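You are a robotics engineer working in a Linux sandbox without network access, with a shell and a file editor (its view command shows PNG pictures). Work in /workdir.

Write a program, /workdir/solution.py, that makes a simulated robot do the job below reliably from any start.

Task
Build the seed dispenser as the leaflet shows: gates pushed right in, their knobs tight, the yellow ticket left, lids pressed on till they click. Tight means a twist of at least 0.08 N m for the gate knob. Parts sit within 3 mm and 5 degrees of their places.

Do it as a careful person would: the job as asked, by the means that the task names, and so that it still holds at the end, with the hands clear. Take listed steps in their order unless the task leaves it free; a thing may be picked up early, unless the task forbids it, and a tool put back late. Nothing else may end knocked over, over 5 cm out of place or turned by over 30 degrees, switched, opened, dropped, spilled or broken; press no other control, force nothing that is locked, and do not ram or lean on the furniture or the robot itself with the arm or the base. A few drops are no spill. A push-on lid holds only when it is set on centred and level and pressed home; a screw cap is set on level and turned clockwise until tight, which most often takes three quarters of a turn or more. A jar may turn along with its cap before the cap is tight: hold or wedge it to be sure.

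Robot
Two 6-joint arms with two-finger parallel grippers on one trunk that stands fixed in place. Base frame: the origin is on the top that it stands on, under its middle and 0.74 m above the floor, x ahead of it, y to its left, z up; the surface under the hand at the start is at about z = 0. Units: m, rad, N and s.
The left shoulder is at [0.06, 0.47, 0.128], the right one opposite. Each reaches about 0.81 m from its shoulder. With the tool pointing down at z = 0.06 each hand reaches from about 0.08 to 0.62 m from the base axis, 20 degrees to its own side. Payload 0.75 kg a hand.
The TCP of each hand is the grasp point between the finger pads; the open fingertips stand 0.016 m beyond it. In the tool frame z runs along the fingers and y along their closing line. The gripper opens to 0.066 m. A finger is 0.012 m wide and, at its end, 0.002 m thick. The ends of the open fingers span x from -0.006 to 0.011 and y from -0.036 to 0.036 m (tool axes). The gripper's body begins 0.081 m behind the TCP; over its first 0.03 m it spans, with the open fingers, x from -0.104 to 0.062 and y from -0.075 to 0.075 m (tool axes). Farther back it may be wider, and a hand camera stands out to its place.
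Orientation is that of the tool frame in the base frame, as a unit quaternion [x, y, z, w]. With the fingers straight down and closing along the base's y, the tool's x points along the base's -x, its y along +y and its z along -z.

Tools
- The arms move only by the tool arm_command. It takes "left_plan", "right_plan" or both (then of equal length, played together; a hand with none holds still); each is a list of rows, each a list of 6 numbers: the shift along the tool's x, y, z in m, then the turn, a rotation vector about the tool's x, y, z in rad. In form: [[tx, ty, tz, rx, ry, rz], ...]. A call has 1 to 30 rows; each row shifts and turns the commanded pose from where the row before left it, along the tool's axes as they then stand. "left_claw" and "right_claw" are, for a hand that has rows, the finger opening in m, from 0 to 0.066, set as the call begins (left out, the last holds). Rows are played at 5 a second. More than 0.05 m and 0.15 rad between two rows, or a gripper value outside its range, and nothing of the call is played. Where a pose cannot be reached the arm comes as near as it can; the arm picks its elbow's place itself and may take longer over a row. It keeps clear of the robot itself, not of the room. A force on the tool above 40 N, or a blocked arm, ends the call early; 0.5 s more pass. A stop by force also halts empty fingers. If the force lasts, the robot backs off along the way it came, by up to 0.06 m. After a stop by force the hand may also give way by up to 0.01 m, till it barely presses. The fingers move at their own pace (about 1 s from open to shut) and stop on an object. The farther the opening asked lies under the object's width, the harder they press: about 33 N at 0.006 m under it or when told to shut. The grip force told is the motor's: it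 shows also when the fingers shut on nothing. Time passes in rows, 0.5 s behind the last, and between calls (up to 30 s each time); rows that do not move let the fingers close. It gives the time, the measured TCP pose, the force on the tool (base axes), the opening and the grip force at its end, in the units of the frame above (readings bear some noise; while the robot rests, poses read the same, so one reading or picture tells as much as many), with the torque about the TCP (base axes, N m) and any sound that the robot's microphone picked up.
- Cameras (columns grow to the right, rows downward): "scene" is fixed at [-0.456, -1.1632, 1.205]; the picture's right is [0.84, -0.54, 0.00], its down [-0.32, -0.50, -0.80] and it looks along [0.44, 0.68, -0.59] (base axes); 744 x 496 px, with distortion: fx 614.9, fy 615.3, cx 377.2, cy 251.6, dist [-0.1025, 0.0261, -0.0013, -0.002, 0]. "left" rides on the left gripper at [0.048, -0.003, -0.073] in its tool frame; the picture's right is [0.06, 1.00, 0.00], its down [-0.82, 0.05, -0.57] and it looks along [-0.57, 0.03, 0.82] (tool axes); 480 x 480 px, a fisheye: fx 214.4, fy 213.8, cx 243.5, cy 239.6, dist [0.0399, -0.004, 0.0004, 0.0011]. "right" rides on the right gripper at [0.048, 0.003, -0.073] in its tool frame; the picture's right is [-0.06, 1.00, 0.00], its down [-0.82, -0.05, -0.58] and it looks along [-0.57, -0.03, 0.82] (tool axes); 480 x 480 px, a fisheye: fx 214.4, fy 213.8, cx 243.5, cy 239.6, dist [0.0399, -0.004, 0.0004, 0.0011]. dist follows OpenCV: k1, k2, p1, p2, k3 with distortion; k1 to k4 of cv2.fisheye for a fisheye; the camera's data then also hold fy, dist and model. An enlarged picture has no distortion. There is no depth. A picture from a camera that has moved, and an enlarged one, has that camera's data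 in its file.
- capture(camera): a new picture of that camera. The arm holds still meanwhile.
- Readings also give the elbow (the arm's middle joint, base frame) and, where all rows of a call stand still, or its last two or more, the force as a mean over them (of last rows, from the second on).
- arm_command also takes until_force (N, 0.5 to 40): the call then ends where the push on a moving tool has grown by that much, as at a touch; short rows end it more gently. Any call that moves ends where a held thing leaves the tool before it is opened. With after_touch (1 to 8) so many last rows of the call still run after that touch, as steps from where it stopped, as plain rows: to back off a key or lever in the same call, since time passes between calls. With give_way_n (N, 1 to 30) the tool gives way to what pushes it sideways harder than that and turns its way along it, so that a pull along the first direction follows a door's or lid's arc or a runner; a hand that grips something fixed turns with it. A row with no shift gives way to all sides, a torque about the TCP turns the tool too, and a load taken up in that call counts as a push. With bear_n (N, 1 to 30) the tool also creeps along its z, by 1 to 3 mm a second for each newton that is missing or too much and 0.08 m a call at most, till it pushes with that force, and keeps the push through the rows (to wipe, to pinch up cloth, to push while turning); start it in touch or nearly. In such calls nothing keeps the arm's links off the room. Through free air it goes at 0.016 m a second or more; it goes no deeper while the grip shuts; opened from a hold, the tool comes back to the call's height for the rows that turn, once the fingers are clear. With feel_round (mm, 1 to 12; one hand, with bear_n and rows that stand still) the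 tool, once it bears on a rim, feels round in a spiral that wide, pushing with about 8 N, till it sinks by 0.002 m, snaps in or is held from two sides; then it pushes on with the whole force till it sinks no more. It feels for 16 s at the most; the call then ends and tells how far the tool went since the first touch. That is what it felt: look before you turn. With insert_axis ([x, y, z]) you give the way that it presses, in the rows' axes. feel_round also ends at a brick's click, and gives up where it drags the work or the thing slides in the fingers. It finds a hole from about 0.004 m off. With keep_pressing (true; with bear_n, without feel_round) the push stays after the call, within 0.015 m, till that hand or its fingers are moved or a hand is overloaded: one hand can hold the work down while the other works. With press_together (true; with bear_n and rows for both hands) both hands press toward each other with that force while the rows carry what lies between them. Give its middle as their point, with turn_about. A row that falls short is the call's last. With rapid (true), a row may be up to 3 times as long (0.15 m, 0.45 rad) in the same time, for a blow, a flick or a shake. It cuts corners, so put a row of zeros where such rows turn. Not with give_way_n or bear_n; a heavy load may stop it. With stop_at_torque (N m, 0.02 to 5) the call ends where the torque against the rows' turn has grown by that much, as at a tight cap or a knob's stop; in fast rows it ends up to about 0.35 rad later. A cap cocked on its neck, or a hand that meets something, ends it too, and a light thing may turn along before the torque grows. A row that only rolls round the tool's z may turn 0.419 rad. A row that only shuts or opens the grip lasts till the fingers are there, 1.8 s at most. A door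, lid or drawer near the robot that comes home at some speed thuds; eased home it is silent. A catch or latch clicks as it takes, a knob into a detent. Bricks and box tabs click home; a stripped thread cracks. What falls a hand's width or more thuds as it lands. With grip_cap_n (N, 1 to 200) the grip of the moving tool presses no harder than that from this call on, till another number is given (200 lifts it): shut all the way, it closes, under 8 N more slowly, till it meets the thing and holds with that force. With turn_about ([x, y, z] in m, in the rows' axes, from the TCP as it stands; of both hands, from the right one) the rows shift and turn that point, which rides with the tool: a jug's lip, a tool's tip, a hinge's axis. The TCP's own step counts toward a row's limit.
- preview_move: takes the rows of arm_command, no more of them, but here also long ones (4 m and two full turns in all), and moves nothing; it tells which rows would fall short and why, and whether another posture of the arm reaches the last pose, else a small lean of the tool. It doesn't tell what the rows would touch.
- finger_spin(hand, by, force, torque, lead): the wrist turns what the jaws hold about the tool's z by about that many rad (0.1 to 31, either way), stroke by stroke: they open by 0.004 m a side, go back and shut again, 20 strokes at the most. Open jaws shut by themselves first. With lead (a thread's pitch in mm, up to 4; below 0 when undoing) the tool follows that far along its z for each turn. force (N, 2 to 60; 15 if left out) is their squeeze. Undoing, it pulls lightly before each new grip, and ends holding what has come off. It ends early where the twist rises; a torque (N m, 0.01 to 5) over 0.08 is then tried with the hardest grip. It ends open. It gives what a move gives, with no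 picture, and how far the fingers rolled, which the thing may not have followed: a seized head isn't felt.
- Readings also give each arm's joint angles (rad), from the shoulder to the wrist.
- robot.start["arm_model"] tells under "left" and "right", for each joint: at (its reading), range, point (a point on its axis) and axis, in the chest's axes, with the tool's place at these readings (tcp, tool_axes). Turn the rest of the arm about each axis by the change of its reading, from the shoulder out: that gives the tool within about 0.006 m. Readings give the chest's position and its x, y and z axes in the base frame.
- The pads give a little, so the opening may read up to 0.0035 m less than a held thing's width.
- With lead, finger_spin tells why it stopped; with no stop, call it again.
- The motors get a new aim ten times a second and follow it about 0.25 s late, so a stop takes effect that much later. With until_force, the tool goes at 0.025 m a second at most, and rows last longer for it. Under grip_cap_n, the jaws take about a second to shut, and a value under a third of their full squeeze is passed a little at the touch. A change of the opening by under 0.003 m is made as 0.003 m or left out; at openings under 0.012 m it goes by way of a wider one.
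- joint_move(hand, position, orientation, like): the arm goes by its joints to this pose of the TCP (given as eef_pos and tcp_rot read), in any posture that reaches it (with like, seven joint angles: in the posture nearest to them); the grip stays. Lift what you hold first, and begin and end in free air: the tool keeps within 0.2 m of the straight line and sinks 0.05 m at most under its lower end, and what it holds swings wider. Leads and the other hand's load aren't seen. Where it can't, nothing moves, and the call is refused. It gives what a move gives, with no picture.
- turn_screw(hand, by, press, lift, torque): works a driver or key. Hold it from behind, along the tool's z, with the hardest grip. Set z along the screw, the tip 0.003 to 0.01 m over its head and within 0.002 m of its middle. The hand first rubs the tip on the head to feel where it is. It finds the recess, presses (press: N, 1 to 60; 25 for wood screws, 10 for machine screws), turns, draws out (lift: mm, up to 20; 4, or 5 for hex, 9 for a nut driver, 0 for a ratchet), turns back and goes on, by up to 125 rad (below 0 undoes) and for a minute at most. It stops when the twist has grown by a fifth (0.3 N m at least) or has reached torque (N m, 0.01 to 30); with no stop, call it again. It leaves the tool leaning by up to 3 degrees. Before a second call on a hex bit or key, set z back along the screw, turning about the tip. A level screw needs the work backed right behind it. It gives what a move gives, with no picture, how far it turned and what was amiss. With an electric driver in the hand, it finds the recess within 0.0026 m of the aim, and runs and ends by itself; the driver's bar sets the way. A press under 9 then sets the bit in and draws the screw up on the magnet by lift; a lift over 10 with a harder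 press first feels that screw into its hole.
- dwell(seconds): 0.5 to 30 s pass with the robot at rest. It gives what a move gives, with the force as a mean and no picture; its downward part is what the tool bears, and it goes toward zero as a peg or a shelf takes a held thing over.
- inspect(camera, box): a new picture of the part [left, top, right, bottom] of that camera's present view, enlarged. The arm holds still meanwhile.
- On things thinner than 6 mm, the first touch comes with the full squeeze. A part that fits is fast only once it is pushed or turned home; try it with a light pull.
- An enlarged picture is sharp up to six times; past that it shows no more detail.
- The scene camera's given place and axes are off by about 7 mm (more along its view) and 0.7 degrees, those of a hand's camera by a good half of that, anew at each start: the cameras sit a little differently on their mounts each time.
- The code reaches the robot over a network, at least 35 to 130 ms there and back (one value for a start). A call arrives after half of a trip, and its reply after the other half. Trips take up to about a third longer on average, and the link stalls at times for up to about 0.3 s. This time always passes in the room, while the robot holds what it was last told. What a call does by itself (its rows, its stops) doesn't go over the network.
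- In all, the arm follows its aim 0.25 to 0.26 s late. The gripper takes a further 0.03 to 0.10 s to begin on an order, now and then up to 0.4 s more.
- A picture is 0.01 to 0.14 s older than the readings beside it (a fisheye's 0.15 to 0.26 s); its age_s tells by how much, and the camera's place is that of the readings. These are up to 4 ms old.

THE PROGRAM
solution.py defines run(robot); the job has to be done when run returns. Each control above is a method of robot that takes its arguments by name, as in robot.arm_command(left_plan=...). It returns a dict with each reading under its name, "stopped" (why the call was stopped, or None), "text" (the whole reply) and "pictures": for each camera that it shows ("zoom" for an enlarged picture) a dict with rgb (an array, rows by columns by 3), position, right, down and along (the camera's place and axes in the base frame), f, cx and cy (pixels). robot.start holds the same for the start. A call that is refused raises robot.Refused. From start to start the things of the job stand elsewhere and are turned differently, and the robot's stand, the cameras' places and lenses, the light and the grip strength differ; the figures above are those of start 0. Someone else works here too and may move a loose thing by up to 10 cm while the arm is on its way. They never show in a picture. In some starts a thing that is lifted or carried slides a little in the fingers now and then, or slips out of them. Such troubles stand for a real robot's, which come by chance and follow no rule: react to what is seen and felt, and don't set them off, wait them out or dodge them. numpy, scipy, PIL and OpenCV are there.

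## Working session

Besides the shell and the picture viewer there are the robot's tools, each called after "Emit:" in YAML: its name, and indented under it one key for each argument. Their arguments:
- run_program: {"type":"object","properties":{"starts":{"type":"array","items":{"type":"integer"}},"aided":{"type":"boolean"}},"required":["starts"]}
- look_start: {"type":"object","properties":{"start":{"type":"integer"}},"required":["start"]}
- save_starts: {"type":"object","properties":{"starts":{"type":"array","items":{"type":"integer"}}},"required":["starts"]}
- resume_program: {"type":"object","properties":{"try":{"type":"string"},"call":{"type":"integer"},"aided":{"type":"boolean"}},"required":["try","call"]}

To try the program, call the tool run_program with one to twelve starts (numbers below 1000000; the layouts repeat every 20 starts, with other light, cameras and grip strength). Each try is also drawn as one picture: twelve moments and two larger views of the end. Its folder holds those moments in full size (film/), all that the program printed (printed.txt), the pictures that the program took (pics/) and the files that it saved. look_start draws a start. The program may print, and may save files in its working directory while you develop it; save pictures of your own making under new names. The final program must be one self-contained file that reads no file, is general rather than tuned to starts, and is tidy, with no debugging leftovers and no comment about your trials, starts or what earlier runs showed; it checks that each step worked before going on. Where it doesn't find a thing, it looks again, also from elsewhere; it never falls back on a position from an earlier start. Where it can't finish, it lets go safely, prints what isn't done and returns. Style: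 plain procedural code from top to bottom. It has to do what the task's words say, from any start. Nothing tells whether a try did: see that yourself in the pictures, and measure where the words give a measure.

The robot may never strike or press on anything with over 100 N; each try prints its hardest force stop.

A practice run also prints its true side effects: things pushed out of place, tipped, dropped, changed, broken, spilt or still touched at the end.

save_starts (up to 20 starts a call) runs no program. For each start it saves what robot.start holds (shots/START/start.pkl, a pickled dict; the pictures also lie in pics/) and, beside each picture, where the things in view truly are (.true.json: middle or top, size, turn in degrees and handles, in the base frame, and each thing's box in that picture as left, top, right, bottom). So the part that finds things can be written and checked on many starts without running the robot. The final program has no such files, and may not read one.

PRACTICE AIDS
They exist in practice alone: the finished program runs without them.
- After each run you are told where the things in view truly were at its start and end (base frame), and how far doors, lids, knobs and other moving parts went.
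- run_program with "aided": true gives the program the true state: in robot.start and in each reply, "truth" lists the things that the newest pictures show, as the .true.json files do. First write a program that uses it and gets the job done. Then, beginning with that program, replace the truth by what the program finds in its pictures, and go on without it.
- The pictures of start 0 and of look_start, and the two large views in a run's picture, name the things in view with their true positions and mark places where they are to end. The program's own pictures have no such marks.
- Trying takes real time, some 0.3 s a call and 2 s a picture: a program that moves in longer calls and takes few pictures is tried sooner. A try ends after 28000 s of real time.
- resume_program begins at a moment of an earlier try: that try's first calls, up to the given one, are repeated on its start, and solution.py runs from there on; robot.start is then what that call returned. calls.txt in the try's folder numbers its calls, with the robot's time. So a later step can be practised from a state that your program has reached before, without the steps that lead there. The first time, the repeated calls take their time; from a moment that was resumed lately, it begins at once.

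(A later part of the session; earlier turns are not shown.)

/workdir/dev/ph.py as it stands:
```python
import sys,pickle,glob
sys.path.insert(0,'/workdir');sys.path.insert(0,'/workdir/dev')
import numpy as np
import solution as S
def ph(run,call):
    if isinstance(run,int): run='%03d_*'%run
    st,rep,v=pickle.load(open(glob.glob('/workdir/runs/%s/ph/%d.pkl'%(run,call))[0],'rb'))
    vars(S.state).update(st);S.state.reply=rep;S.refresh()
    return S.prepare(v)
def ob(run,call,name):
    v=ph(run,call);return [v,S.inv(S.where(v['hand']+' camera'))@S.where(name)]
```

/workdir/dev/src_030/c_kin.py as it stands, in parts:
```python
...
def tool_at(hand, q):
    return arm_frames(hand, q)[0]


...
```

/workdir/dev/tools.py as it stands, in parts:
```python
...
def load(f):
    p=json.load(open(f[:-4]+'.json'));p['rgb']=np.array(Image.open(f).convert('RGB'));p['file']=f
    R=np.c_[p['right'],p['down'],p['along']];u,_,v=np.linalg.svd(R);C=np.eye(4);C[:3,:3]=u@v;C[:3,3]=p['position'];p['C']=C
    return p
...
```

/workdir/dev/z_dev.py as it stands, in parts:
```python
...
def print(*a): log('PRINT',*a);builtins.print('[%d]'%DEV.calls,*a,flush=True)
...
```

Emit:
run_program:
  starts: [13,14,15,16,17,18,19,20,21,23,24,31]

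```text
start 13: the program ran to its end; ended at 1596 s after 1173 calls; force stops 0; side effects: none; picture: runs/032_start13/film.png
truly, at the start (base frame, m): dispenser foot middle [0.431, 0.146, 0.018], turned -89.0 degrees; bin bracket middle [0.229, 0.335, 0.024], turned -96.0 degrees; spill pan middle [0.376, 0.337, 0.009], turned 4.0 degrees; spill grid middle [0.599, 0.327, 0.007], turned -90.0 degrees; side panel middle [0.42, 0.52, 0.062], turned -99.0 degrees; spout housing middle [0.353, -0.023, 0.032], turned -93.0 degrees; slide gate middle [0.261, 0.175, 0.014], turned -96.0 degrees; seed hopper middle [0.456, -0.013, 0.058], turned -94.0 degrees; hopper pane middle [0.434, -0.228, 0.037], turned -85.0 degrees; chia price ticket middle [0.355, -0.235, 0.029], turned -85.0 degrees; side panel middle [0.413, 0.473, 0.062], turned -99.0 degrees; spout housing middle [0.376, -0.107, 0.032], turned -97.0 degrees; slide gate middle [0.221, 0.109, 0.014], turned -95.0 degrees; seed hopper middle [0.486, -0.136, 0.058], turned -89.0 degrees; hopper pane middle [0.474, -0.224, 0.037], turned -85.0 degrees; flax price ticket middle [0.395, -0.232, 0.029], turned -85.0 degrees
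truly, at the end (base frame, m): dispenser foot middle [0.431, 0.146, 0.018], turned -89.0 degrees; bin bracket middle [0.431, 0.146, 0.123], turned -89.0 degrees; spill pan middle [0.431, 0.145, 0.021], turned 91.0 degrees; spill grid middle [0.432, 0.145, 0.023], turned -89.0 degrees; side panel middle [0.429, 0.23, 0.068], turned -89.0 degrees; spout housing middle [0.427, 0.101, 0.125], turned -89.0 degrees; slide gate middle [0.405, 0.1, 0.147], turned -88.0 degrees; seed hopper middle [0.426, 0.191, 0.2], turned -89.0 degrees; hopper pane middle [0.41, 0.1, 0.217], turned -89.0 degrees; chia price ticket middle [0.387, 0.19, 0.257], turned -89.0 degrees; side panel middle [0.433, 0.062, 0.068], turned -89.0 degrees; spout housing middle [0.426, 0.191, 0.125], turned -89.0 degrees; slide gate middle [0.403, 0.191, 0.147], turned -89.0 degrees; seed hopper middle [0.427, 0.101, 0.2], turned -89.0 degrees; hopper pane middle [0.409, 0.191, 0.217], turned -89.0 degrees; flax price ticket middle [0.391, 0.1, 0.257], turned -89.0 degrees
[1173] 19 of 19 parts are mounted.
[1173] END mounted 19 real 2613 cpu 146

start 14: the program ran to its end; ended at 1591 s after 1162 calls; force stops 0; side effects: none; picture: runs/032_start14/film.png
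truly, at the start (base frame, m): dispenser foot middle [0.374, 0.146, 0.018], turned -87.0 degrees; bin bracket middle [0.084, 0.224, 0.024], turned -83.0 degrees; spill pan middle [0.33, 0.349, 0.009], turned 2.0 degrees; spill grid middle [0.56, 0.286, 0.007], turned -111.0 degrees; side panel middle [0.393, 0.522, 0.062], turned -74.0 degrees; spout housing middle [0.324, -0.021, 0.032], turned -95.0 degrees; slide gate middle [0.223, 0.179, 0.014], turned -77.0 degrees; seed hopper middle [0.433, -0.011, 0.058], turned -91.0 degrees; hopper pane middle [0.396, -0.201, 0.037], turned -93.0 degrees; chia price ticket middle [0.318, -0.197, 0.029], turned -93.0 degrees; side panel middle [0.406, 0.475, 0.062], turned -74.0 degrees; spout housing middle [0.306, -0.106, 0.032], turned -95.0 degrees; slide gate middle [0.226, 0.084, 0.014], turned -93.0 degrees; seed hopper middle [0.413, -0.106, 0.058], turned -99.0 degrees; hopper pane middle [0.436, -0.203, 0.037], turned -93.0 degrees; flax price ticket middle [0.357, -0.199, 0.029], turned -93.0 degrees
truly, at the end (base frame, m): dispenser foot middle [0.377, 0.146, 0.018], turned -85.0 degrees; bin bracket middle [0.377, 0.146, 0.123], turned -85.0 degrees; spill pan middle [0.377, 0.146, 0.021], turned -85.0 degrees; spill grid middle [0.377, 0.145, 0.023], turned -85.0 degrees; side panel middle [0.384, 0.063, 0.068], turned -85.0 degrees; spout housing middle [0.376, 0.101, 0.125], turned -85.0 degrees; slide gate middle [0.342, 0.189, 0.147], turned -85.0 degrees; seed hopper middle [0.377, 0.101, 0.2], turned -85.0 degrees; hopper pane middle [0.36, 0.099, 0.217], turned -85.0 degrees; chia price ticket middle [0.332, 0.188, 0.257], turned -86.0 degrees; side panel middle [0.37, 0.23, 0.068], turned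 -85.0 degrees; spout housing middle [0.369, 0.191, 0.125], turned -86.0 degrees; slide gate middle [0.353, 0.099, 0.147], turned -85.0 degrees; seed hopper middle [0.369, 0.191, 0.2], turned -86.0 degrees; hopper pane middle [0.352, 0.19, 0.217], turned -86.0 degrees; flax price ticket middle [0.338, 0.098, 0.257], turned -85.0 degrees
[1162] 19 of 19 parts are mounted.
[1162] END mounted 19 real 2717 cpu 147

start 15: the program ran to its end; ended at 749 s after 527 calls; force stops 1, the hardest at 48 N; side effects: dsp gate1 is still touched; dsp housing1 is still touched; picture: runs/032_start15/film.png
truly, at the start (base frame, m): dispenser foot middle [0.415, 0.091, 0.018], turned -90.0 degrees; bin bracket middle [0.22, 0.281, 0.024], turned -57.0 degrees; spill pan middle [0.416, 0.282, 0.009], turned 5.0 degrees; spill grid middle [0.588, 0.242, 0.007], turned -117.0 degrees; side panel middle [0.435, 0.455, 0.062], turned -95.0 degrees; spout housing middle [0.36, -0.06, 0.032], turned -90.0 degrees; slide gate middle [0.24, 0.131, 0.014], turned -100.0 degrees; seed hopper middle [0.461, -0.068, 0.058], turned -75.0 degrees; hopper pane middle [0.476, -0.29, 0.037], turned -113.0 degrees; chia price ticket middle [0.404, -0.259, 0.029], turned -113.0 degrees; side panel middle [0.431, 0.407, 0.062], turned -95.0 degrees; spout housing middle [0.349, -0.171, 0.032], turned -87.0 degrees; slide gate middle [0.251, 0.059, 0.014], turned -92.0 degrees; seed hopper middle [0.473, -0.162, 0.058], turned -101.0 degrees; hopper pane middle [0.513, -0.306, 0.037], turned -113.0 degrees; flax price ticket middle [0.441, -0.275, 0.029], turned -113.0 degrees
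truly, at the end (base frame, m): dispenser foot middle [0.435, 0.083, 0.018], turned -95.0 degrees; bin bracket middle [0.435, 0.083, 0.123], turned -95.0 degrees; spill pan middle [0.435, 0.083, 0.021], turned 85.0 degrees; spill grid middle [0.435, 0.084, 0.023], turned -95.0 degrees; side panel middle [0.443, 0.167, 0.068], turned -95.0 degrees; spout housing middle [0.426, 0.039, 0.125], turned -95.0 degrees; slide gate middle [0.404, 0.041, 0.147], turned -95.0 degrees; seed hopper middle [0.461, -0.068, 0.058], turned -75.0 degrees; hopper pane middle [0.476, -0.29, 0.037], turned -113.0 degrees; chia price ticket middle [0.404, -0.259, 0.029], turned -113.0 degrees; side panel middle [0.427, 0.0, 0.068], turned -95.0 degrees; spout housing middle [0.372, 0.292, 0.033], turned -120.0 degrees; slide gate middle [0.316, 0.324, 0.043], turned -119.0 degrees; seed hopper middle [0.473, -0.162, 0.058], turned -101.0 degrees; hopper pane middle [0.513, -0.306, 0.037], turned -113.0 degrees; flax price ticket middle [0.441, -0.275, 0.029], turned -113.0 degrees
[422] Trouble: the left arm was stopped: stopped in row 4 (left hand): the held thing left the tool; the commanded pose is now the measured one.
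[467] Trouble: the dispenser is not where it was.
[491] Trouble: the left arm can't reach where it has to.
[499] Trouble: the left arm was stopped: stopped in row 2 (left hand): the force on the tool passed its limit at 48 N (the readings are from after the stop); the commanded pose is now the measured one.
[503] Trouble: there is no room to set the gate down.
[506] Trouble: there is no room to set the gate down.
[509] Trouble: there is no room to set the gate down.
[509] Trouble: there is no room to set the gate down.
[512] Trouble: there is no room to set the gate down.
[515] Trouble: there is no room to set the gate down.
[518] Trouble: there is no room to set the gate down.
[521] Trouble: there is no room to set the gate down.
[524] Trouble: there is no room to set the gate down.
[527] Trouble: there is no room to set the gate down.
[527] Not done: the left gate.
[527] Not done: the right knob.
[527] Not done: the left knob.
[527] Not done: the right hopper.
[527] Not done: the left hopper.
[527] Not done: the right pane.
[527] Not done: the left pane.
[527] Not done: the right ticket.
[527] Not done: the left ticket.
[527] Not done: the right lid.
[527] Not done: the left lid.
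[527] 8 of 19 parts are mounted.
[527] END mounted 8 real 1197 cpu 88

start 16: the program ran to its end; ended at 1673 s after 946 calls; force stops 0; side effects: none; picture: runs/032_start16/film.png
truly, at the start (base frame, m): dispenser foot middle [0.431, 0.101, 0.018], turned -91.0 degrees; bin bracket middle [0.25, 0.319, 0.024], turned -90.0 degrees; spill pan middle [0.402, 0.305, 0.009], turned -12.0 degrees; spill grid middle [0.544, 0.289, 0.007], turned -90.0 degrees; side panel middle [0.469, 0.467, 0.062], turned -59.0 degrees; spout housing middle [0.352, -0.069, 0.032], turned -86.0 degrees; slide gate middle [0.243, 0.154, 0.014], turned -102.0 degrees; seed hopper middle [0.468, -0.049, 0.058], turned -83.0 degrees; hopper pane middle [0.446, -0.241, 0.037], turned -91.0 degrees; chia price ticket middle [0.367, -0.239, 0.029], turned -91.0 degrees; side panel middle [0.494, 0.426, 0.062], turned -59.0 degrees; spout housing middle [0.351, -0.155, 0.032], turned -92.0 degrees; slide gate middle [0.283, 0.062, 0.014], turned -92.0 degrees; seed hopper middle [0.469, -0.148, 0.058], turned -82.0 degrees; hopper pane middle [0.486, -0.242, 0.037], turned -91.0 degrees; flax price ticket middle [0.407, -0.24, 0.029], turned -91.0 degrees
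truly, at the end (base frame, m): dispenser foot middle [0.431, 0.101, 0.018], turned -91.0 degrees; bin bracket middle [0.431, 0.102, 0.123], turned -91.0 degrees; spill pan middle [0.431, 0.101, 0.021], turned 89.0 degrees; spill grid middle [0.431, 0.101, 0.023], turned -91.0 degrees; side panel middle [0.43, 0.017, 0.068], turned -91.0 degrees; spout housing middle [0.329, -0.02, 0.027], turned -117.0 degrees; slide gate middle [0.243, 0.154, 0.014], turned -102.0 degrees; seed hopper middle [0.468, -0.049, 0.058], turned -83.0 degrees; hopper pane middle [0.446, -0.241, 0.037], turned -91.0 degrees; chia price ticket middle [0.367, -0.239, 0.029], turned -91.0 degrees; side panel middle [0.432, 0.185, 0.068], turned -91.0 degrees; spout housing middle [0.351, -0.155, 0.032], turned -92.0 degrees; slide gate middle [0.283, 0.062, 0.014], turned -92.0 degrees; seed hopper middle [0.469, -0.148, 0.058], turned -82.0 degrees; hopper pane middle [0.486, -0.242, 0.037], turned -91.0 degrees; flax price ticket middle [0.407, -0.24, 0.029], turned -91.0 degrees
[220] Trouble: the grid is not in its place.
[271] Trouble: the grid is not in its place.
[366] Trouble: the left arm was stopped: stopped in row 7 (left hand): the held thing left the tool; the commanded pose is now the measured one.
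[464] Trouble: can't find the spout.
[560] Trouble: can't find the spout.
[656] Trouble: can't find the spout.
[752] Trouble: can't find the spout.
[848] Trouble: can't find the spout.
[944] Trouble: can't find the spout.
[946] Not done: the right spout.
[946] Not done: the left spout.
[946] Not done: the right gate.
[946] Not done: the left gate.
[946] Not done: the right knob.
[946] Not done: the left knob.
[946] Not done: the right hopper.
[946] Not done: the left hopper.
[946] Not done: the right pane.
[946] Not done: the left pane.
[946] Not done: the right ticket.
[946] Not done: the left ticket.
[946] Not done: the right lid.
[946] Not done: the left lid.
[946] 5 of 19 parts are mounted.
[946] END mounted 5 real 2105 cpu 245

start 17: the program ran to its end; ended at 1868 s after 896 calls; force stops 0; side effects: none; picture: runs/032_start17/film.png
truly, at the start (base frame, m): dispenser foot middle [0.428, 0.145, 0.018], turned -88.0 degrees; bin bracket middle [0.218, 0.346, 0.024], turned -92.0 degrees; spill pan middle [0.391, 0.342, 0.009], turned 28.0 degrees; spill grid middle [0.637, 0.244, 0.007], turned -77.0 degrees; side panel middle [0.556, 0.481, 0.062], turned -58.0 degrees; spout housing middle [0.363, -0.007, 0.032], turned -88.0 degrees; slide gate middle [0.265, 0.179, 0.014], turned -83.0 degrees; seed hopper middle [0.462, -0.015, 0.058], turned -91.0 degrees; hopper pane middle [0.414, -0.243, 0.037], turned -98.0 degrees; chia price ticket middle [0.336, -0.231, 0.029], turned -98.0 degrees; side panel middle [0.581, 0.44, 0.062], turned -58.0 degrees; spout housing middle [0.353, -0.135, 0.032], turned -77.0 degrees; slide gate middle [0.249, 0.109, 0.014], turned -87.0 degrees; seed hopper middle [0.477, -0.108, 0.058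], turned -79.0 degrees; hopper pane middle [0.454, -0.248, 0.037], turned -98.0 degrees; flax price ticket middle [0.376, -0.237, 0.029], turned -98.0 degrees
truly, at the end (base frame, m): dispenser foot middle [0.424, 0.151, 0.018], turned -92.0 degrees; bin bracket middle [0.424, 0.151, 0.123], turned -92.0 degrees; spill pan middle [0.423, 0.151, 0.021], turned 88.0 degrees; spill grid middle [0.423, 0.151, 0.023], turned -92.0 degrees; side panel middle [0.421, 0.067, 0.068], turned -92.0 degrees; spout housing middle [0.405, -0.07, 0.026], turned 104.0 degrees; slide gate middle [0.265, 0.179, 0.014], turned -83.0 degrees; seed hopper middle [0.464, -0.017, 0.058], turned -87.0 degrees; hopper pane middle [0.414, -0.243, 0.037], turned -98.0 degrees; chia price ticket middle [0.336, -0.231, 0.029], turned -98.0 degrees; side panel middle [0.427, 0.235, 0.068], turned -92.0 degrees; spout housing middle [0.36, -0.148, 0.032], turned -114.0 degrees; slide gate middle [0.249, 0.109, 0.014], turned -87.0 degrees; seed hopper middle [0.477, -0.108, 0.058], turned -79.0 degrees; hopper pane middle [0.454, -0.248, 0.037], turned -98.0 degrees; flax price ticket middle [0.376, -0.237, 0.029], turned -98.0 degrees
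[280] Trouble: the left arm was stopped: stopped in row 4 (left hand): the held thing left the tool; the commanded pose is now the measured one.
[289] Trouble: the spout is not where it was.
[408] Trouble: can't find the spout.
[530] Trouble: can't find the spout.
[651] Trouble: can't find the spout.
[772] Trouble: can't find the spout.
[894] Trouble: can't find the spout.
[896] Not done: the right spout.
[896] Not done: the left spout.
[896] Not done: the right gate.
[896] Not done: the left gate.
[896] Not done: the right knob.
[896] Not done: the left knob.
[896] Not done: the right hopper.
[896] Not done: the left hopper.
[896] Not done: the right pane.
[896] Not done: the left pane.
[896] Not done: the right ticket.
[896] Not done: the left ticket.
[896] Not done: the right lid.
[896] Not done: the left lid.
[896] 5 of 19 parts are mounted.
[896] END mounted 5 real 2226 cpu 254

start 18: the program ran to its end; ended at 1665 s after 917 calls; force stops 0; side effects: none; picture: runs/032_start18/film.png
truly, at the start (base frame, m): dispenser foot middle [0.427, 0.148, 0.018], turned -89.0 degrees; bin bracket middle [0.226, 0.329, 0.024], turned -123.0 degrees; spill pan middle [0.41, 0.345, 0.009], turned 8.0 degrees; spill grid middle [0.594, 0.243, 0.007], turned -68.0 degrees; side panel middle [0.484, 0.513, 0.062], turned -121.0 degrees; spout housing middle [0.367, -0.012, 0.032], turned -74.0 degrees; slide gate middle [0.236, 0.174, 0.014], turned -85.0 degrees; seed hopper middle [0.49, -0.022, 0.058], turned -95.0 degrees; hopper pane middle [0.474, -0.223, 0.037], turned -113.0 degrees; chia price ticket middle [0.402, -0.192, 0.029], turned -113.0 degrees; side panel middle [0.46, 0.472, 0.062], turned -121.0 degrees; spout housing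 middle [0.357, -0.097, 0.032], turned -85.0 degrees; slide gate middle [0.28, 0.091, 0.014], turned -95.0 degrees; seed hopper middle [0.474, -0.1, 0.058], turned -90.0 degrees; hopper pane middle [0.511, -0.239, 0.037], turned -113.0 degrees; flax price ticket middle [0.438, -0.207, 0.029], turned -113.0 degrees
truly, at the end (base frame, m): dispenser foot middle [0.427, 0.148, 0.018], turned -89.0 degrees; bin bracket middle [0.427, 0.148, 0.123], turned -89.0 degrees; spill pan middle [0.427, 0.148, 0.021], turned 91.0 degrees; spill grid middle [0.427, 0.148, 0.023], turned -89.0 degrees; side panel middle [0.426, 0.232, 0.068], turned -89.0 degrees; spout housing middle [0.423, 0.103, 0.125], turned -89.0 degrees; slide gate middle [0.236, 0.174, 0.014], turned -85.0 degrees; seed hopper middle [0.49, -0.022, 0.058], turned -95.0 degrees; hopper pane middle [0.474, -0.223, 0.037], turned -113.0 degrees; chia price ticket middle [0.402, -0.192, 0.029], turned -113.0 degrees; side panel middle [0.428, 0.064, 0.068], turned -89.0 degrees; spout housing middle [0.211, -0.017, 0.032], turned -108.0 degrees; slide gate middle [0.28, 0.091, 0.014], turned -95.0 degrees; seed hopper middle [0.474, -0.1, 0.058], turned -90.0 degrees; hopper pane middle [0.511, -0.239, 0.037], turned -113.0 degrees; flax price ticket middle [0.438, -0.207, 0.029], turned -113.0 degrees
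[339] Trouble: the left arm was stopped: stopped in row 7 (left hand): the held thing left the tool; the commanded pose is now the measured one.
[438] Trouble: can't find the spout.
[534] Trouble: can't find the spout.
[630] Trouble: can't find the spout.
[725] Trouble: can't find the spout.
[820] Trouble: can't find the spout.
[915] Trouble: can't find the spout.
[917] Not done: the left spout.
[917] Not done: the right gate.
[917] Not done: the left gate.
[917] Not done: the right knob.
[917] Not done: the left knob.
[917] Not done: the right hopper.
[917] Not done: the left hopper.
[917] Not done: the right pane.
[917] Not done: the left pane.
[917] Not done: the right ticket.
[917] Not done: the left ticket.
[917] Not done: the right lid.
[917] Not done: the left lid.
[917] 6 of 19 parts are mounted.
[917] END mounted 6 real 2107 cpu 256

start 19: the program ran to its end; ended at 581 s after 405 calls; force stops 0; side effects: none; picture: runs/032_start19/film.png
truly, at the start (base frame, m): dispenser foot middle [0.417, 0.105, 0.018], turned -85.0 degrees; bin bracket middle [0.231, 0.276, 0.024], turned -88.0 degrees; spill pan middle [0.416, 0.304, 0.009], turned -8.0 degrees; spill grid middle [0.64, 0.242, 0.007], turned -96.0 degrees; side panel middle [0.395, 0.456, 0.062], turned -92.0 degrees; spout housing middle [0.36, -0.059, 0.032], turned -105.0 degrees; slide gate middle [0.27, 0.125, 0.014], turned -86.0 degrees; seed hopper middle [0.504, -0.056, 0.058], turned -80.0 degrees; hopper pane middle [0.496, -0.278, 0.037], turned -75.0 degrees; chia price ticket middle [0.42, -0.299, 0.029], turned -75.0 degrees; side panel middle [0.394, 0.408, 0.062], turned -92.0 degrees; spout housing middle [0.4, -0.175, 0.032], turned -111.0 degrees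; slide gate middle [0.246, 0.059, 0.014], turned -92.0 degrees; seed hopper middle [0.513, -0.155, 0.058], turned -80.0 degrees; hopper pane middle [0.535, -0.267, 0.037], turned -75.0 degrees; flax price ticket middle [0.459, -0.288, 0.029], turned -75.0 degrees
truly, at the end (base frame, m): dispenser foot middle [0.417, 0.105, 0.018], turned -85.0 degrees; bin bracket middle [0.231, 0.276, 0.024], turned -88.0 degrees; spill pan middle [0.416, 0.304, 0.009], turned -8.0 degrees; spill grid middle [0.64, 0.242, 0.007], turned -96.0 degrees; side panel middle [0.423, 0.433, 0.078], turned -90.0 degrees; spout housing middle [0.36, -0.059, 0.032], turned -105.0 degrees; slide gate middle [0.27, 0.125, 0.014], turned -86.0 degrees; seed hopper middle [0.504, -0.056, 0.058], turned -80.0 degrees; hopper pane middle [0.496, -0.278, 0.037], turned -75.0 degrees; chia price ticket middle [0.42, -0.299, 0.029], turned -75.0 degrees; side panel middle [0.425, 0.022, 0.068], turned -85.0 degrees; spout housing middle [0.4, -0.175, 0.032], turned -111.0 degrees; slide gate middle [0.246, 0.059, 0.014], turned -92.0 degrees; seed hopper middle [0.513, -0.155, 0.058], turned -80.0 degrees; hopper pane middle [0.535, -0.267, 0.037], turned -75.0 degrees; flax price ticket middle [0.459, -0.288, 0.029], turned -75.0 degrees
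[120] Trouble: the left arm was stopped: stopped in row 4 (left hand): the held thing left the tool; the commanded pose is now the measured one.
[201] Trouble: no hand can take the panel.
[207] Trouble: no hand can take the panel.
[220] Trouble: no hand can take the panel.
[275] Trouble: no hand can take the panel.
[287] Trouble: no hand can take the panel.
[403] Trouble: can't find the panel.
[405] Not done: the left panel.
[405] Not done: the pan.
[405] Not done: the grid.
[405] Not done: the bracket.
[405] Not done: the right spout.
[405] Not done: the left spout.
[405] Not done: the right gate.
[405] Not done: the left gate.
[405] Not done: the right knob.
[405] Not done: the left knob.
[405] Not done: the right hopper.
[405] Not done: the left hopper.
[405] Not done: the right pane.
[405] Not done: the left pane.
[405] Not done: the right ticket.
[405] Not done: the left ticket.
[405] Not done: the right lid.
[405] Not done: the left lid.
[405] 1 of 19 parts are mounted.
[405] END mounted 1 real 777 cpu 75

start 20: the program ran to its end; ended at 1608 s after 1143 calls; force stops 0; side effects: none; picture: runs/032_start20/film.png
truly, at the start (base frame, m): dispenser foot middle [0.37, 0.15, 0.018], turned -90.0 degrees; bin bracket middle [0.219, 0.327, 0.024], turned -83.0 degrees; spill pan middle [0.371, 0.329, 0.009], turned 3.0 degrees; spill grid middle [0.535, 0.311, 0.007], turned -89.0 degrees; side panel middle [0.351, 0.528, 0.062], turned -90.0 degrees; spout housing middle [0.309, 0.002, 0.032], turned -99.0 degrees; slide gate middle [0.208, 0.193, 0.014], turned -90.0 degrees; seed hopper middle [0.413, -0.013, 0.058], turned -86.0 degrees; hopper pane middle [0.436, -0.228, 0.037], turned -75.0 degrees; chia price ticket middle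 [0.36, -0.249, 0.029], turned -75.0 degrees; side panel middle [0.351, 0.48, 0.062], turned -90.0 degrees; spout housing middle [0.301, -0.083, 0.032], turned -80.0 degrees; slide gate middle [0.213, 0.119, 0.014], turned -101.0 degrees; seed hopper middle [0.404, -0.105, 0.058], turned -93.0 degrees; hopper pane middle [0.475, -0.217, 0.037], turned -75.0 degrees; flax price ticket middle [0.399, -0.238, 0.029], turned -75.0 degrees
truly, at the end (base frame, m): dispenser foot middle [0.37, 0.15, 0.018], turned -90.0 degrees; bin bracket middle [0.37, 0.15, 0.123], turned -90.0 degrees; spill pan middle [0.37, 0.15, 0.021], turned -90.0 degrees; spill grid middle [0.37, 0.149, 0.023], turned -90.0 degrees; side panel middle [0.37, 0.234, 0.068], turned -90.0 degrees; spout housing middle [0.365, 0.195, 0.125], turned -90.0 degrees; slide gate middle [0.343, 0.195, 0.147], turned -90.0 degrees; seed hopper middle [0.366, 0.105, 0.2], turned -90.0 degrees; hopper pane middle [0.349, 0.105, 0.217], turned -90.0 degrees; chia price ticket middle [0.329, 0.195, 0.257], turned -90.0 degrees; side panel middle [0.37, 0.066, 0.068], turned -90.0 degrees; spout housing middle [0.366, 0.105, 0.125], turned -90.0 degrees; slide gate middle [0.343, 0.105, 0.147], turned -90.0 degrees; seed hopper middle [0.366, 0.196, 0.2], turned -90.0 degrees; hopper pane middle [0.349, 0.195, 0.217], turned -90.0 degrees; flax price ticket middle [0.328, 0.105, 0.257], turned -90.0 degrees
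[153] Trouble: the left arm was stopped: stopped in row 7 (left hand): the held thing left the tool; the commanded pose is now the measured one.
[198] Trouble: the pan is stuck on its way in.
[1143] 19 of 19 parts are mounted.
[1143] END mounted 19 real 2629 cpu 142

start 21: the program ran to its end; ended at 1789 s after 1269 calls; force stops 0; side effects: none; picture: runs/032_start21/film.png
truly, at the start (base frame, m): dispenser foot middle [0.421, 0.105, 0.018], turned -88.0 degrees; bin bracket middle [0.247, 0.308, 0.024], turned -114.0 degrees; spill pan middle [0.415, 0.283, 0.009], turned 0.0 degrees; spill grid middle [0.6, 0.226, 0.007], turned -109.0 degrees; side panel middle [0.451, 0.434, 0.062], turned -67.0 degrees; spout housing middle [0.361, -0.05, 0.032], turned -80.0 degrees; slide gate middle [0.273, 0.138, 0.014], turned -105.0 degrees; seed hopper middle [0.489, -0.049, 0.058], turned -91.0 degrees; hopper pane middle [0.449, -0.253, 0.037], turned -86.0 degrees; chia price ticket middle [0.371, -0.258, 0.029], turned -86.0 degrees; side panel middle [0.469, 0.39, 0.062], turned -67.0 degrees; spout housing middle [0.367, -0.147, 0.032], turned -98.0 degrees; slide gate middle [0.268, 0.064, 0.014], turned -90.0 degrees; seed hopper middle [0.469, -0.14, 0.058], turned -96.0 degrees; hopper pane middle [0.489, -0.25, 0.037], turned -86.0 degrees; flax price ticket middle [0.41, -0.256, 0.029], turned -86.0 degrees
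truly, at the end (base frame, m): dispenser foot middle [0.421, 0.104, 0.018], turned -87.0 degrees; bin bracket middle [0.421, 0.105, 0.123], turned -88.0 degrees; spill pan middle [0.421, 0.105, 0.021], turned 93.0 degrees; spill grid middle [0.42, 0.104, 0.023], turned -88.0 degrees; side panel middle [0.425, 0.02, 0.068], turned -87.0 degrees; spout housing middle [0.415, 0.149, 0.125], turned -88.0 degrees; slide gate middle [0.396, 0.058, 0.147], turned -87.0 degrees; seed hopper middle [0.415, 0.149, 0.2], turned -88.0 degrees; hopper pane middle [0.401, 0.059, 0.217], turned -88.0 degrees; chia price ticket middle [0.378, 0.147, 0.257], turned -88.0 degrees; side panel middle [0.417, 0.188, 0.068], turned -87.0 degrees; spout housing middle [0.418, 0.059, 0.125], turned -88.0 degrees; slide gate middle [0.392, 0.148, 0.147], turned -88.0 degrees; seed hopper middle [0.418, 0.06, 0.2], turned -88.0 degrees; hopper pane middle [0.398, 0.149, 0.217], turned -88.0 degrees; flax price ticket middle [0.38, 0.058, 0.257], turned -88.0 degrees
[624] Trouble: the left arm can't reach where it has to.
[1052] Trouble: the ticket is stuck on its way in.
[1269] 19 of 19 parts are mounted.
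[1269] END mounted 19 real 2917 cpu 152

start 23: the program ran to its end; ended at 1556 s after 859 calls; force stops 0; side effects: none; picture: runs/032_start23/film.png
truly, at the start (base frame, m): dispenser foot middle [0.423, 0.11, 0.018], turned -85.0 degrees; bin bracket middle [0.218, 0.288, 0.024], turned -95.0 degrees; spill pan middle [0.416, 0.289, 0.009], turned -4.0 degrees; spill grid middle [0.634, 0.26, 0.007], turned -87.0 degrees; side panel middle [0.46, 0.427, 0.062], turned -90.0 degrees; spout housing middle [0.387, -0.058, 0.032], turned -109.0 degrees; slide gate middle [0.272, 0.151, 0.014], turned -89.0 degrees; seed hopper middle [0.521, -0.053, 0.058], turned -107.0 degrees; hopper pane middle [0.487, -0.246, 0.037], turned -92.0 degrees; chia price ticket middle [0.408, -0.243, 0.029], turned -92.0 degrees; side panel middle [0.46, 0.379, 0.062], turned -90.0 degrees; spout housing middle [0.397, -0.154, 0.032], turned -101.0 degrees; slide gate middle [0.222, 0.083, 0.014], turned -99.0 degrees; seed hopper middle [0.508, -0.15, 0.058], turned -104.0 degrees; hopper pane middle [0.527, -0.248, 0.037], turned -92.0 degrees; flax price ticket middle [0.448, -0.245, 0.029], turned -92.0 degrees
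truly, at the end (base frame, m): dispenser foot middle [0.423, 0.11, 0.018], turned -85.0 degrees; bin bracket middle [0.423, 0.11, 0.123], turned -85.0 degrees; spill pan middle [0.422, 0.11, 0.021], turned 95.0 degrees; spill grid middle [0.423, 0.109, 0.023], turned -85.0 degrees; side panel middle [0.415, 0.193, 0.068], turned -85.0 degrees; spout housing middle [0.457, -0.08, 0.031], turned -177.0 degrees; slide gate middle [0.272, 0.151, 0.014], turned -89.0 degrees; seed hopper middle [0.521, -0.053, 0.058], turned -108.0 degrees; hopper pane middle [0.487, -0.246, 0.037], turned -92.0 degrees; chia price ticket middle [0.408, -0.243, 0.029], turned -92.0 degrees; side panel middle [0.431, 0.026, 0.068], turned -85.0 degrees; spout housing middle [0.394, -0.174, 0.032], turned -86.0 degrees; slide gate middle [0.222, 0.083, 0.014], turned -99.0 degrees; seed hopper middle [0.508, -0.15, 0.058], turned -104.0 degrees; hopper pane middle [0.527, -0.248, 0.037], turned -92.0 degrees; flax price ticket middle [0.448, -0.245, 0.029], turned -92.0 degrees
[276] Trouble: the left arm was stopped: stopped in row 6 (left hand): the held thing left the tool; the commanded pose is now the measured one.
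[374] Trouble: can't find the spout.
[470] Trouble: can't find the spout.
[567] Trouble: can't find the spout.
[664] Trouble: can't find the spout.
[760] Trouble: can't find the spout.
[857] Trouble: can't find the spout.
[859] Not done: the right spout.
[859] Not done: the left spout.
[859] Not done: the right gate.
[859] Not done: the left gate.
[859] Not done: the right knob.
[859] Not done: the left knob.
[859] Not done: the right hopper.
[859] Not done: the left hopper.
[859] Not done: the right pane.
[859] Not done: the left pane.
[859] Not done: the right ticket.
[859] Not done: the left ticket.
[859] Not done: the right lid.
[859] Not done: the left lid.
[859] 5 of 19 parts are mounted.
[859] END mounted 5 real 1950 cpu 232

start 24: the program ran to its end; ended at 1398 s after 622 calls; force stops 0; side effects: none; picture: runs/032_start24/film.png
truly, at the start (base frame, m): dispenser foot middle [0.421, 0.096, 0.018], turned -86.0 degrees; bin bracket middle [0.201, 0.285, 0.024], turned -73.0 degrees; spill pan middle [0.426, 0.278, 0.009], turned -3.0 degrees; spill grid middle [0.611, 0.258, 0.007], turned -102.0 degrees; side panel middle [0.441, 0.438, 0.062], turned -55.0 degrees; spout housing middle [0.372, -0.06, 0.032], turned -86.0 degrees; slide gate middle [0.244, 0.139, 0.014], turned -86.0 degrees; seed hopper middle [0.506, -0.076, 0.058], turned -87.0 degrees; hopper pane middle [0.471, -0.252, 0.037], turned -82.0 degrees; chia price ticket middle [0.393, -0.262, 0.029], turned -82.0 degrees; side panel middle [0.468, 0.399, 0.062], turned -55.0 degrees; spout housing middle [0.361, -0.158, 0.032], turned -87.0 degrees; slide gate middle [0.217, 0.069, 0.014], turned -103.0 degrees; seed hopper middle [0.488, -0.163, 0.058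], turned -86.0 degrees; hopper pane middle [0.51, -0.246, 0.037], turned -82.0 degrees; flax price ticket middle [0.432, -0.257, 0.029], turned -82.0 degrees
truly, at the end (base frame, m): dispenser foot middle [0.444, 0.192, 0.018], turned -80.0 degrees; bin bracket middle [0.201, 0.285, 0.024], turned -73.0 degrees; spill pan middle [0.426, 0.351, 0.009], turned 13.0 degrees; spill grid middle [0.611, 0.258, 0.007], turned -102.0 degrees; side panel middle [0.459, 0.11, 0.068], turned -80.0 degrees; spout housing middle [0.372, -0.06, 0.032], turned -86.0 degrees; slide gate middle [0.244, 0.139, 0.014], turned -86.0 degrees; seed hopper middle [0.506, -0.076, 0.058], turned -87.0 degrees; hopper pane middle [0.471, -0.252, 0.037], turned -82.0 degrees; chia price ticket middle [0.393, -0.262, 0.029], turned -82.0 degrees; side panel middle [0.292, 0.349, 0.056], turned -120.0 degrees; spout housing middle [0.361, -0.158, 0.032], turned -87.0 degrees; slide gate middle [0.217, 0.069, 0.014], turned -103.0 degrees; seed hopper middle [0.488, -0.163, 0.058], turned -86.0 degrees; hopper pane middle [0.51, -0.246, 0.037], turned -82.0 degrees; flax price ticket middle [0.432, -0.257, 0.029], turned -82.0 degrees
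[106] Trouble: the left arm was stopped: stopped in row 8 (left hand): the arm was blocked (hand on something outside); the commanded pose is now the measured one.
[114] Trouble: the block is not where it was.
[137] Trouble: the dispenser is not where it was.
[256] Trouble: can't find the foot.
[374] Trouble: can't find the foot.
[492] Trouble: can't find the foot.
[610] Trouble: can't find the foot.
[622] Not done: the left panel.
[622] Not done: the pan.
[622] Not done: the grid.
[622] Not done: the bracket.
[622] Not done: the right spout.
[622] Not done: the left spout.
[622] Not done: the right gate.
[622] Not done: the left gate.
[622] Not done: the right knob.
[622] Not done: the left knob.
[622] Not done: the right hopper.
[622] Not done: the left hopper.
[622] Not done: the right pane.
[622] Not done: the left pane.
[622] Not done: the right ticket.
[622] Not done: the left ticket.
[622] Not done: the right lid.
[622] Not done: the left lid.
[622] 1 of 19 parts are mounted.
[622] END mounted 1 real 2227 cpu 279

start 31: the program ran to its end; ended at 1602 s after 1113 calls; force stops 0; side effects: none; picture: runs/032_start31/film.png
truly, at the start (base frame, m): dispenser foot middle [0.368, 0.146, 0.018], turned -94.0 degrees; bin bracket middle [0.225, 0.373, 0.024], turned -93.0 degrees; spill pan middle [0.373, 0.348, 0.009], turned -4.0 degrees; spill grid middle [0.574, 0.272, 0.007], turned -83.0 degrees; side panel middle [0.406, 0.505, 0.062], turned -53.0 degrees; spout housing middle [0.314, -0.009, 0.032], turned -100.0 degrees; slide gate middle [0.216, 0.175, 0.014], turned -86.0 degrees; seed hopper middle [0.427, -0.016, 0.058], turned -82.0 degrees; hopper pane middle [0.402, -0.202, 0.037], turned -65.0 degrees; chia price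 ticket middle [0.331, -0.236, 0.029], turned -65.0 degrees; side panel middle [0.435, 0.467, 0.062], turned -53.0 degrees; spout housing middle [0.308, -0.087, 0.032], turned -91.0 degrees; slide gate middle [0.217, 0.098, 0.014], turned -100.0 degrees; seed hopper middle [0.42, -0.097, 0.058], turned -91.0 degrees; hopper pane middle [0.438, -0.185, 0.037], turned -65.0 degrees; flax price ticket middle [0.367, -0.219, 0.029], turned -65.0 degrees
truly, at the end (base frame, m): dispenser foot middle [0.369, 0.146, 0.018], turned -94.0 degrees; bin bracket middle [0.369, 0.146, 0.123], turned -94.0 degrees; spill pan middle [0.368, 0.145, 0.021], turned -94.0 degrees; spill grid middle [0.369, 0.145, 0.023], turned -95.0 degrees; side panel middle [0.362, 0.062, 0.068], turned -94.0 degrees; spout housing middle [0.361, 0.102, 0.125], turned -94.0 degrees; slide gate middle [0.338, 0.103, 0.147], turned -94.0 degrees; seed hopper middle [0.361, 0.101, 0.2], turned -94.0 degrees; hopper pane middle [0.344, 0.103, 0.217], turned -94.0 degrees; chia price ticket middle [0.33, 0.194, 0.257], turned -95.0 degrees; side panel middle [0.375, 0.229, 0.068], turned -94.0 degrees; spout housing middle [0.367, 0.191, 0.125], turned -95.0 degrees; slide gate middle [0.345, 0.193, 0.147], turned -95.0 degrees; seed hopper middle [0.367, 0.191, 0.2], turned -95.0 degrees; hopper pane middle [0.35, 0.193, 0.217], turned -95.0 degrees; flax price ticket middle [0.324, 0.104, 0.257], turned -94.0 degrees
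[320] Trouble: the fingers missed the spout.
[1060] Trouble: the lid is not where it was.
[1113] 19 of 19 parts are mounted.
[1113] END mounted 19 real 2592 cpu 145
```

```bash
cd /workdir; for s in 15 16 17 18 19 20 23; do echo "== $s"; grep -B8 "left the tool" runs/032_start$s/log.txt | grep -E "GRASP|opening|left the tool|in hand|PUT" | grep -v PRINT | cut -c1-130; done; for s in 6 9; do echo "== 030 $s"; grep -B8 "left the tool" runs/030_start$s/log.txt | grep -E "GRASP|opening|left the tool|in hand|PUT" | grep -v PRINT | cut -c1-130; done; echo; grep -h "GRASP.*spout" runs/032_*/log.txt | cut -d' ' -f3- | cut -c1-60 | awk '{print $2,$6,$7,$8,$9,$10,$11,$12,$13}' | sort | uniq -c
```

```text
== 15
[409 547s] GRASP left gate 2 grip [-36.   0.  12.] yaw 0 tilt 10 [254.  57.   0.  -0.   0.  -3.]
[419 558s]   opening 14.9 grip 32.9
[421 560s]   in hand [ 1.9  0.  -0.8  0.5  0.3 -0.6]
[422 560s]    > arm_command stopped in row 4 (left hand): the held thing left the tool; the commanded pose is now the measured one
== 16
[353 429s] GRASP left spout 2 grip [ 0.  0. 60.] yaw -90 tilt 20 [355. -72.  -0.   0.  -0.   3.]
[365 444s]   opening 47.6 grip 33.4
[366 444s]    > arm_command stopped in row 7 (left hand): the held thing left the tool; the commanded pose is now the measured one
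== 17
[280 383s]    > arm_command stopped in row 4 (left hand): the held thing left the tool; the commanded pose is now the measured one
== 18
[315 418s] PUT right spout 1 [215. -50.   0.   0.   0.   0.]
[317 422s]   in hand [-0.1 -0.1  0.  -0.5 -0.3  0.1]
[326 436s] GRASP left spout 1 grip [ 0.  0. 60.] yaw 0 tilt 10 [215. -49.   0.   0.   0.  -0.]
[338 450s]   opening 47.9 grip 33.1
[339 450s]    > arm_command stopped in row 7 (left hand): the held thing left the tool; the commanded pose is now the measured one
== 19
[117 149s]   opening 11.2 grip 27.7
[119 151s]   in hand [-1.3  0.1 -1.9  0.  -0.2  0.1]
[120 151s]    > arm_command stopped in row 4 (left hand): the held thing left the tool; the commanded pose is now the measured one
== 20
[142 178s] GRASP left pan grip [49.  0. 12.] yaw -90 tilt 0 [366. 329.  -0.   0.   0.  93.]
[152 188s]   opening 2.4 grip 33.2
[153 188s]    > arm_command stopped in row 7 (left hand): the held thing left the tool; the commanded pose is now the measured one
== 23
[262 330s] GRASP left spout 2 grip [ 0.  0. 61.] yaw 0 tilt 30 [392. -63.  -0.   0.  -0. -20.]
[273 343s]   opening 47.8 grip 32.6
[275 345s]   in hand [ 1.9 -0.   0.5  0.2 -0.1  0.1]
[276 345s]    > arm_command stopped in row 6 (left hand): the held thing left the tool; the commanded pose is now the measured one
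== 030 6
[727 1045s] GRASP left hopper 1 grip [  0.   0. 105.] yaw 0 tilt 30 [241.  76.   0.  -0.  -0.  30.]
[737 1058s]   opening 57.2 grip 32.9
[739 1060s]   in hand [-0.9  0.  -1.6 -0.1 -0.   0.2]
[740 1060s]    > arm_command stopped in row 5 (left hand): the held thing left the tool; the commanded pose is now the measured on
== 030 9
[108 134s]   opening 11.1 grip 32.8
[110 136s]   in hand [-1.4  0.  -2.8 -0.1  0.  -0. ]
[111 136s]    > arm_command stopped in row 6 (left hand): the held thing left the tool; the commanded pose is now the measured one

      1 left [ 0. 0. 59.] yaw -90 tilt 0
      3 left [ 0. 0. 59.] yaw 0 tilt 0
      1 left [ 0. 0. 60.] yaw -90 tilt 10
      5 left [ 0. 0. 60.] yaw -90 tilt 20
      4 left [ 0. 0. 60.] yaw 0 tilt 10
      3 left [ 0. 0. 60.] yaw 0 tilt 20
      2 left [ 0. 0. 61.] yaw 0 tilt 30
      5 right [ 0. 0. 59.] yaw 0 tilt 0
      1 right [ 0. 0. 60.] yaw 90 tilt 10
      1 right [ 0. 0. 60.] yaw 90 tilt 20
```

```bash
cd /workdir; sed -n '/STEP panel 1/,/\[14[0-9] /p' runs/032_start24/log.txt | cut -c1-175 | head -60
```

```text
[104 121s] STEP panel 1
[105 127s] GRASP left panel 2 grip [ 0.  0. 98.] yaw 0 tilt 0 [465. 395.   6.  -0.  -0.  34.]
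[106 127s]    > arm_command stops so far: 1 | stopped in row 8 (left hand): the arm was blocked (hand on something outside); the commanded pose is now the measured one
[106 130s] PRINT Trouble: the left arm was stopped: stopped in row 8 (left hand): the arm was blocked (hand on something outside); the commanded pose is now the measured one.
[106 130s] RECOVER {'left': ([], 0.0303), 'right': ([], 0.066)} set()
[106 130s] CHECKPOINT trouble call 106 real 191 cpu 13
[107 130s]    > joint_move stops so far: 1
[108 130s]    > arm_command stops so far: 1
[109 132s]    > arm_command stops so far: 1
[110 133s]    > arm_command stops so far: 1
[111 133s]    > arm_command stops so far: 1
[112 135s]    > arm_command stops so far: 1
[112 136s] STEP panel 1
[112 136s] GRASP left panel 2 grip [ 0.  0. 98.] yaw 0 tilt 0 [465. 395.   6.  -0.  -0.  34.]
[113 136s]    > arm_command stops so far: 1
[114 140s]   NO MATCH #86 l ['block', 'panel 2'] (np.float64(0.06), 468)
[114 140s] PRINT Trouble: the block is not where it was.
[114 140s] RECOVER {'left': ([], 0.0303), 'right': ([], 0.066)} {'block'}
[114 140s] CHECKPOINT trouble call 114 real 202 cpu 13
[115 140s]    > arm_command stops so far: 1
[116 141s]    > arm_command stops so far: 1
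[117 143s]    > arm_command stops so far: 1
[118 143s]    > arm_command stops so far: 1
[119 145s]    > arm_command stops so far: 1
[120 146s]    > arm_command stops so far: 1
[121 149s]   NO MATCH #87 l ['pan'] (np.float64(0.08), 563)
[121 149s]   accept #88 l grid m=0.59 n=977 d [-0.6 -0.4 -0.5 -0.   0.1 -0.1] sd [2.  2.2 1.6 0.3 0.3 0.4]
[121 149s]   guesses ['0.60/1.0@453,448,13', '0.42/1.0@450,446,8', '0.31/1.0@526,381,103', '0.30/1.0@443,430,103', '0.26/1.0@435,460,102', '0.26/1.0@447,437,-1']
[122 149s]   accept #90 l block m=0.63 n=591 d [ 0.   0.  -0.2  0.3 -0.1  0. ] sd [30.1 30.1  1.   0.2  0.2 15. ]
[122 149s] SEARCH ['block'] [451. 414.  34.] left []
[122 149s] STEP panel 1
[122 149s] GRASP left panel 2 grip [ 0.  0. 98.] yaw 0 tilt 0 [458. 425.   6.   0.  -0.  13.]
[123 149s]    > arm_command stops so far: 1
[124 152s]   accept #91 l block m=0.65 n=471 d [-1.4 -0.8  0.3  0.1  0.3 -0. ] sd [1.5 1.3 0.9 0.3 0.3 0.6]
[124 152s]   accept #92 l panel 2 m=0.76 n=299 d [ 0.1  1.1  0.3  0.6  0.  -0. ] sd [0.6 0.6 0.5 1.2 1.2 0.5]
[125 152s]    > arm_command stops so far: 1
[126 154s]   accept #93 l block m=0.64 n=383 d [-0.2 -0.2 -0.3 -0.1  0.1  0. ] sd [0.8 0.8 0.4 0.2 0.2 0.4]
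[126 154s]   accept #94 l panel 2 m=0.76 n=216 d [ 0.   0.1  0.1  0.   0.  -0. ] sd [0.5 0.4 0.3 0.3 0.3 0.3]
[127 154s]    > arm_command stops so far: 1
[128 155s]    > arm_command stops so far: 1
[129 156s]    > arm_command stops so far: 1
[130 157s]    > arm_command stops so far: 1
[131 158s]    > arm_command stops so far: 1
[131 159s]   opening 11.1 grip 33.2
[132 159s]    > arm_command stops so far: 1
[133 161s]   accept #95 l panel 2 m=0.66 n=338 d [ 1.5  2.  -0.4  1.  -0.9  0.2] sd [3.8 1.8 1.6 1.  2.  1. ]
[133 161s]   in hand [-0.4  0.2  0.  -1.  -1.1 -0.2]
[133 161s] CHECKPOINT holding panel 2 call 133 real 228 cpu 14
[134 161s]    > arm_command stops so far: 1
[134 164s]     mv go 35.8 aside [-2.8  4.5  0. ] turn [1.1 0.8 0.2] F [-4.7, 3.6, -1.5] M [-0.06, -0.14, -0.01] e [ 0.  -0.5 -0.8  0.2  0.  -0.2] op 11.1
[135 164s]    > arm_command stops so far: 1
[137 171s]   NO MATCH #96 l ['foot', 'panel 1'] (np.float64(0.06), 1289)
[137 171s]   NO MATCH #97 r ['foot', 'panel 1'] (np.float64(0.14), 1423)
[137 171s] PRINT Trouble: the dispenser is not where it was.
[137 171s] RECOVER {'left': (['panel 2'], 0.0111), 'right': ([], 0.066)} {'foot'}
[137 171s] CHECKPOINT trouble call 137 real 242 cpu 15
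[138 171s]    > arm_command stops so far: 1
[138 172s]     mv go 36.1 aside [-2.6  3.6  0. ] turn [1.1 0.8 0.1] F [-3.0, 2.3, -2.3] M [-0.03, -0.07, -0.01] e [-0.  -0.7 -0.5  0.3 -0.  -0.2] op 11.1
[139 172s]    > arm_command stops so far: 1
[140 174s]    > arm_command stops so far: 1
```

```bash
cd /workdir; grep -v "stops so far: 1$" runs/032_start24/log.txt | sed -n '/^\[9[0-9] /,/STEP panel 1/p' | grep -v accept | cut -c1-175 | tail -16; cat > /tmp/w/mv.py <<'E'
import sys;sys.path.insert(0,'/workdir/dev')
from ph import *
np.set_printoptions(precision=1,suppress=True,linewidth=200)
run=sys.argv[1];a,b=int(sys.argv[2]),int(sys.argv[3])
for c,h,q0,q,aim,F,M in pickle.load(open('/workdir/runs/%s/moves.pkl'%run,'rb')):
    if a<=c<=b: print(c,h,S.tool_at(h,q)[:3,3]*1e3,'aim',S.tool_at(h,aim)[:3,3]*1e3,'q',q/S.DEG,F)
E
cd /tmp/w; python mv.py 032_start24 99 112; ls /workdir/runs/032_start24 /workdir/runs/032_start24/film; sed -n 104,108p /workdir/runs/032_start24/calls.txt | cut -c1-300
```

```text
[92 111s]     mv go 19.4 aside [-0.8 -0.3  0. ] turn [0.4 0.1 0.1] F [-1.4, 1.3, 0.3] M [-0.09, 0.01, 0.02] e [-0.1 -0.2 -0.8 -0.2  0.2 -0.4] op 11.1
[93 111s]     mv go 18.7 aside [-1.1 -0.3  0. ] turn [0.4 0.2 0.1] F [2.2, -6.3, 1.1] M [0.03, 0.0, 0.07] e [-0.2 -1.3 -0.5 -0.2  0.  -0.4] op 11.1
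[94 112s]     mv go 18.6 aside [-1.1 -0.2  0. ] turn [0.4 0.3 0.1] F [0.6, -2.2, -0.9] M [-0.01, -0.07, 0.03] e [-0.2 -1.4 -0.2 -0.4 -0.3 -0.4] op 11.1
[94 112s] ENTER panel 1 True go 18.6 aside [-1.1 -0.2  0. ] turn [0.4 0.3 0.1]
[94 112s] ENTER panel 1 True go 18.6 aside [-1.1 -0.2  0. ] turn [0.4 0.3 0.1]
[94 112s] ENTER panel 1 True go 18.6 aside [-1.1 -0.2  0. ] turn [0.4 0.3 0.1]
[95 114s]     mv go 0.4 aside [-0.2 -0.4  0. ] turn [ 0.1  0.1 -0. ] F [1.8, -5.7, 2.2] M [0.06, 0.16, 0.07] e [-0.3 -1.7  0.4 -0.4 -0.7  0. ] op 11.1
[96 116s]     mv go -0.0 aside [ 0.9 -2.1  0. ] turn [-0.1 -0.6 -0.4] F [-0.4, -4.3, 8.4] M [0.22, 0.29, 0.16] e [-0.5 -1.3  1.  -0.1 -1.1  0.6] op 11.1
[97 116s]     mv go 0.0 aside [ 1.6 -2.2  0. ] turn [-0.1 -1.  -0.4] F [-1.5, 2.1, 5.8] M [-0.19, 0.24, -0.02] e [-0.1  0.1 -0.4  0.1  0.3 -0.2] op 11.1
[99 116s]   SHIFTED panel 1 [-2.2  1.8  0.6  1.1  1.1  0.6]
[99 116s]   LOOK panel 1 True go 0.7 aside [-0.2 -0.4  0. ] turn [1.  0.1 0.1]
[99 116s]   SITS panel 1 True (0.0015,) proud 0.8 go 0.7 aside [-0.2 -0.4  0. ] turn [1.  0.1 0.1]
[104 121s]   LOOK panel 1 True go 0.5 aside [ 0.1 -0.4  0. ] turn [-0.  0.  0.]
[104 121s]   SITS panel 1 True () proud 0.5 go 0.5 aside [ 0.1 -0.4  0. ] turn [-0.  0.  0.]
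[104 121s] CHECKPOINT done panel -1 call 104 real 182 cpu 12
[104 121s] STEP panel 1
100 left [423.8   2.9 122. ] aim [425.4   2.8 127.6] q [ 62.7  41.7  53.6 -34.5  74.3  67.4] [-0.4, -0.2, 0.8]
101 left [423.8   2.9 121.7] aim [425.4   2.8 127.6] q [ 62.7  41.7  53.6 -34.5  74.3  67.4] [-1.0, -0.1, 1.4]
102 left [401.9   2.9 149.8] aim [400.9   1.6 176.1] q [ 64.8  39.8  51.5 -34.1  80.1  66.6] [0.1, -0.8, -2.2]
105 right [ 257.4 -357.9  254.6] aim [ 258.2 -355.4  262.6] q [ 31.5 -24.6 109.1  -2.1  95.8  30. ] [0.7, 0.8, -2.2]
108 left [407.2  59.9 156.5] aim [409.5  60.9 160.9] q [ 58.3  31.3  61.7 -24.   80.1  60.1] [0.1, -0.7, 1.8]
109 left [407.3  59.9 156.1] aim [409.5  60.9 160.9] q [ 58.3  31.3  61.7 -24.   80.1  60.1] [-0.7, -0.3, 2.5]
110 left [407.3  60.  155.9] aim [409.5  60.9 160.9] q [ 58.3  31.4  61.7 -24.   80.1  60.1] [-1.3, 0.3, 1.2]
111 left [395.5  60.9 182.2] aim [395.1  60.  205.4] q [ 59.4  31.   57.2 -23.8  86.6  59.4] [0.2, -1.6, -2.3]
112 right [ 257.5 -357.9  255.6] aim [ 258.2 -355.4  262.6] q [ 31.3 -24.6 108.9  -2.   95.9  29.8] [0.1, -0.8, -0.4]
/workdir/runs/032_start24:
calls.txt
ck
film
film.png
log.txt
moves.pkl
ov
ph
pics
printed.txt
solution.py

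/workdir/runs/032_start24/film:
00_0s.png
01_38s.png
02_89s.png
03_135s.png
04_216s.png
05_317s.png
06_503s.png
07_697s.png
08_862s.png
09_1012s.png
10_1247s.png
11_1398s.png
104 120.9 s inspect
105 127.1 s arm_command
106 129.6 s arm_command
107 130.4 s joint_move
108 131.5 s arm_command
```

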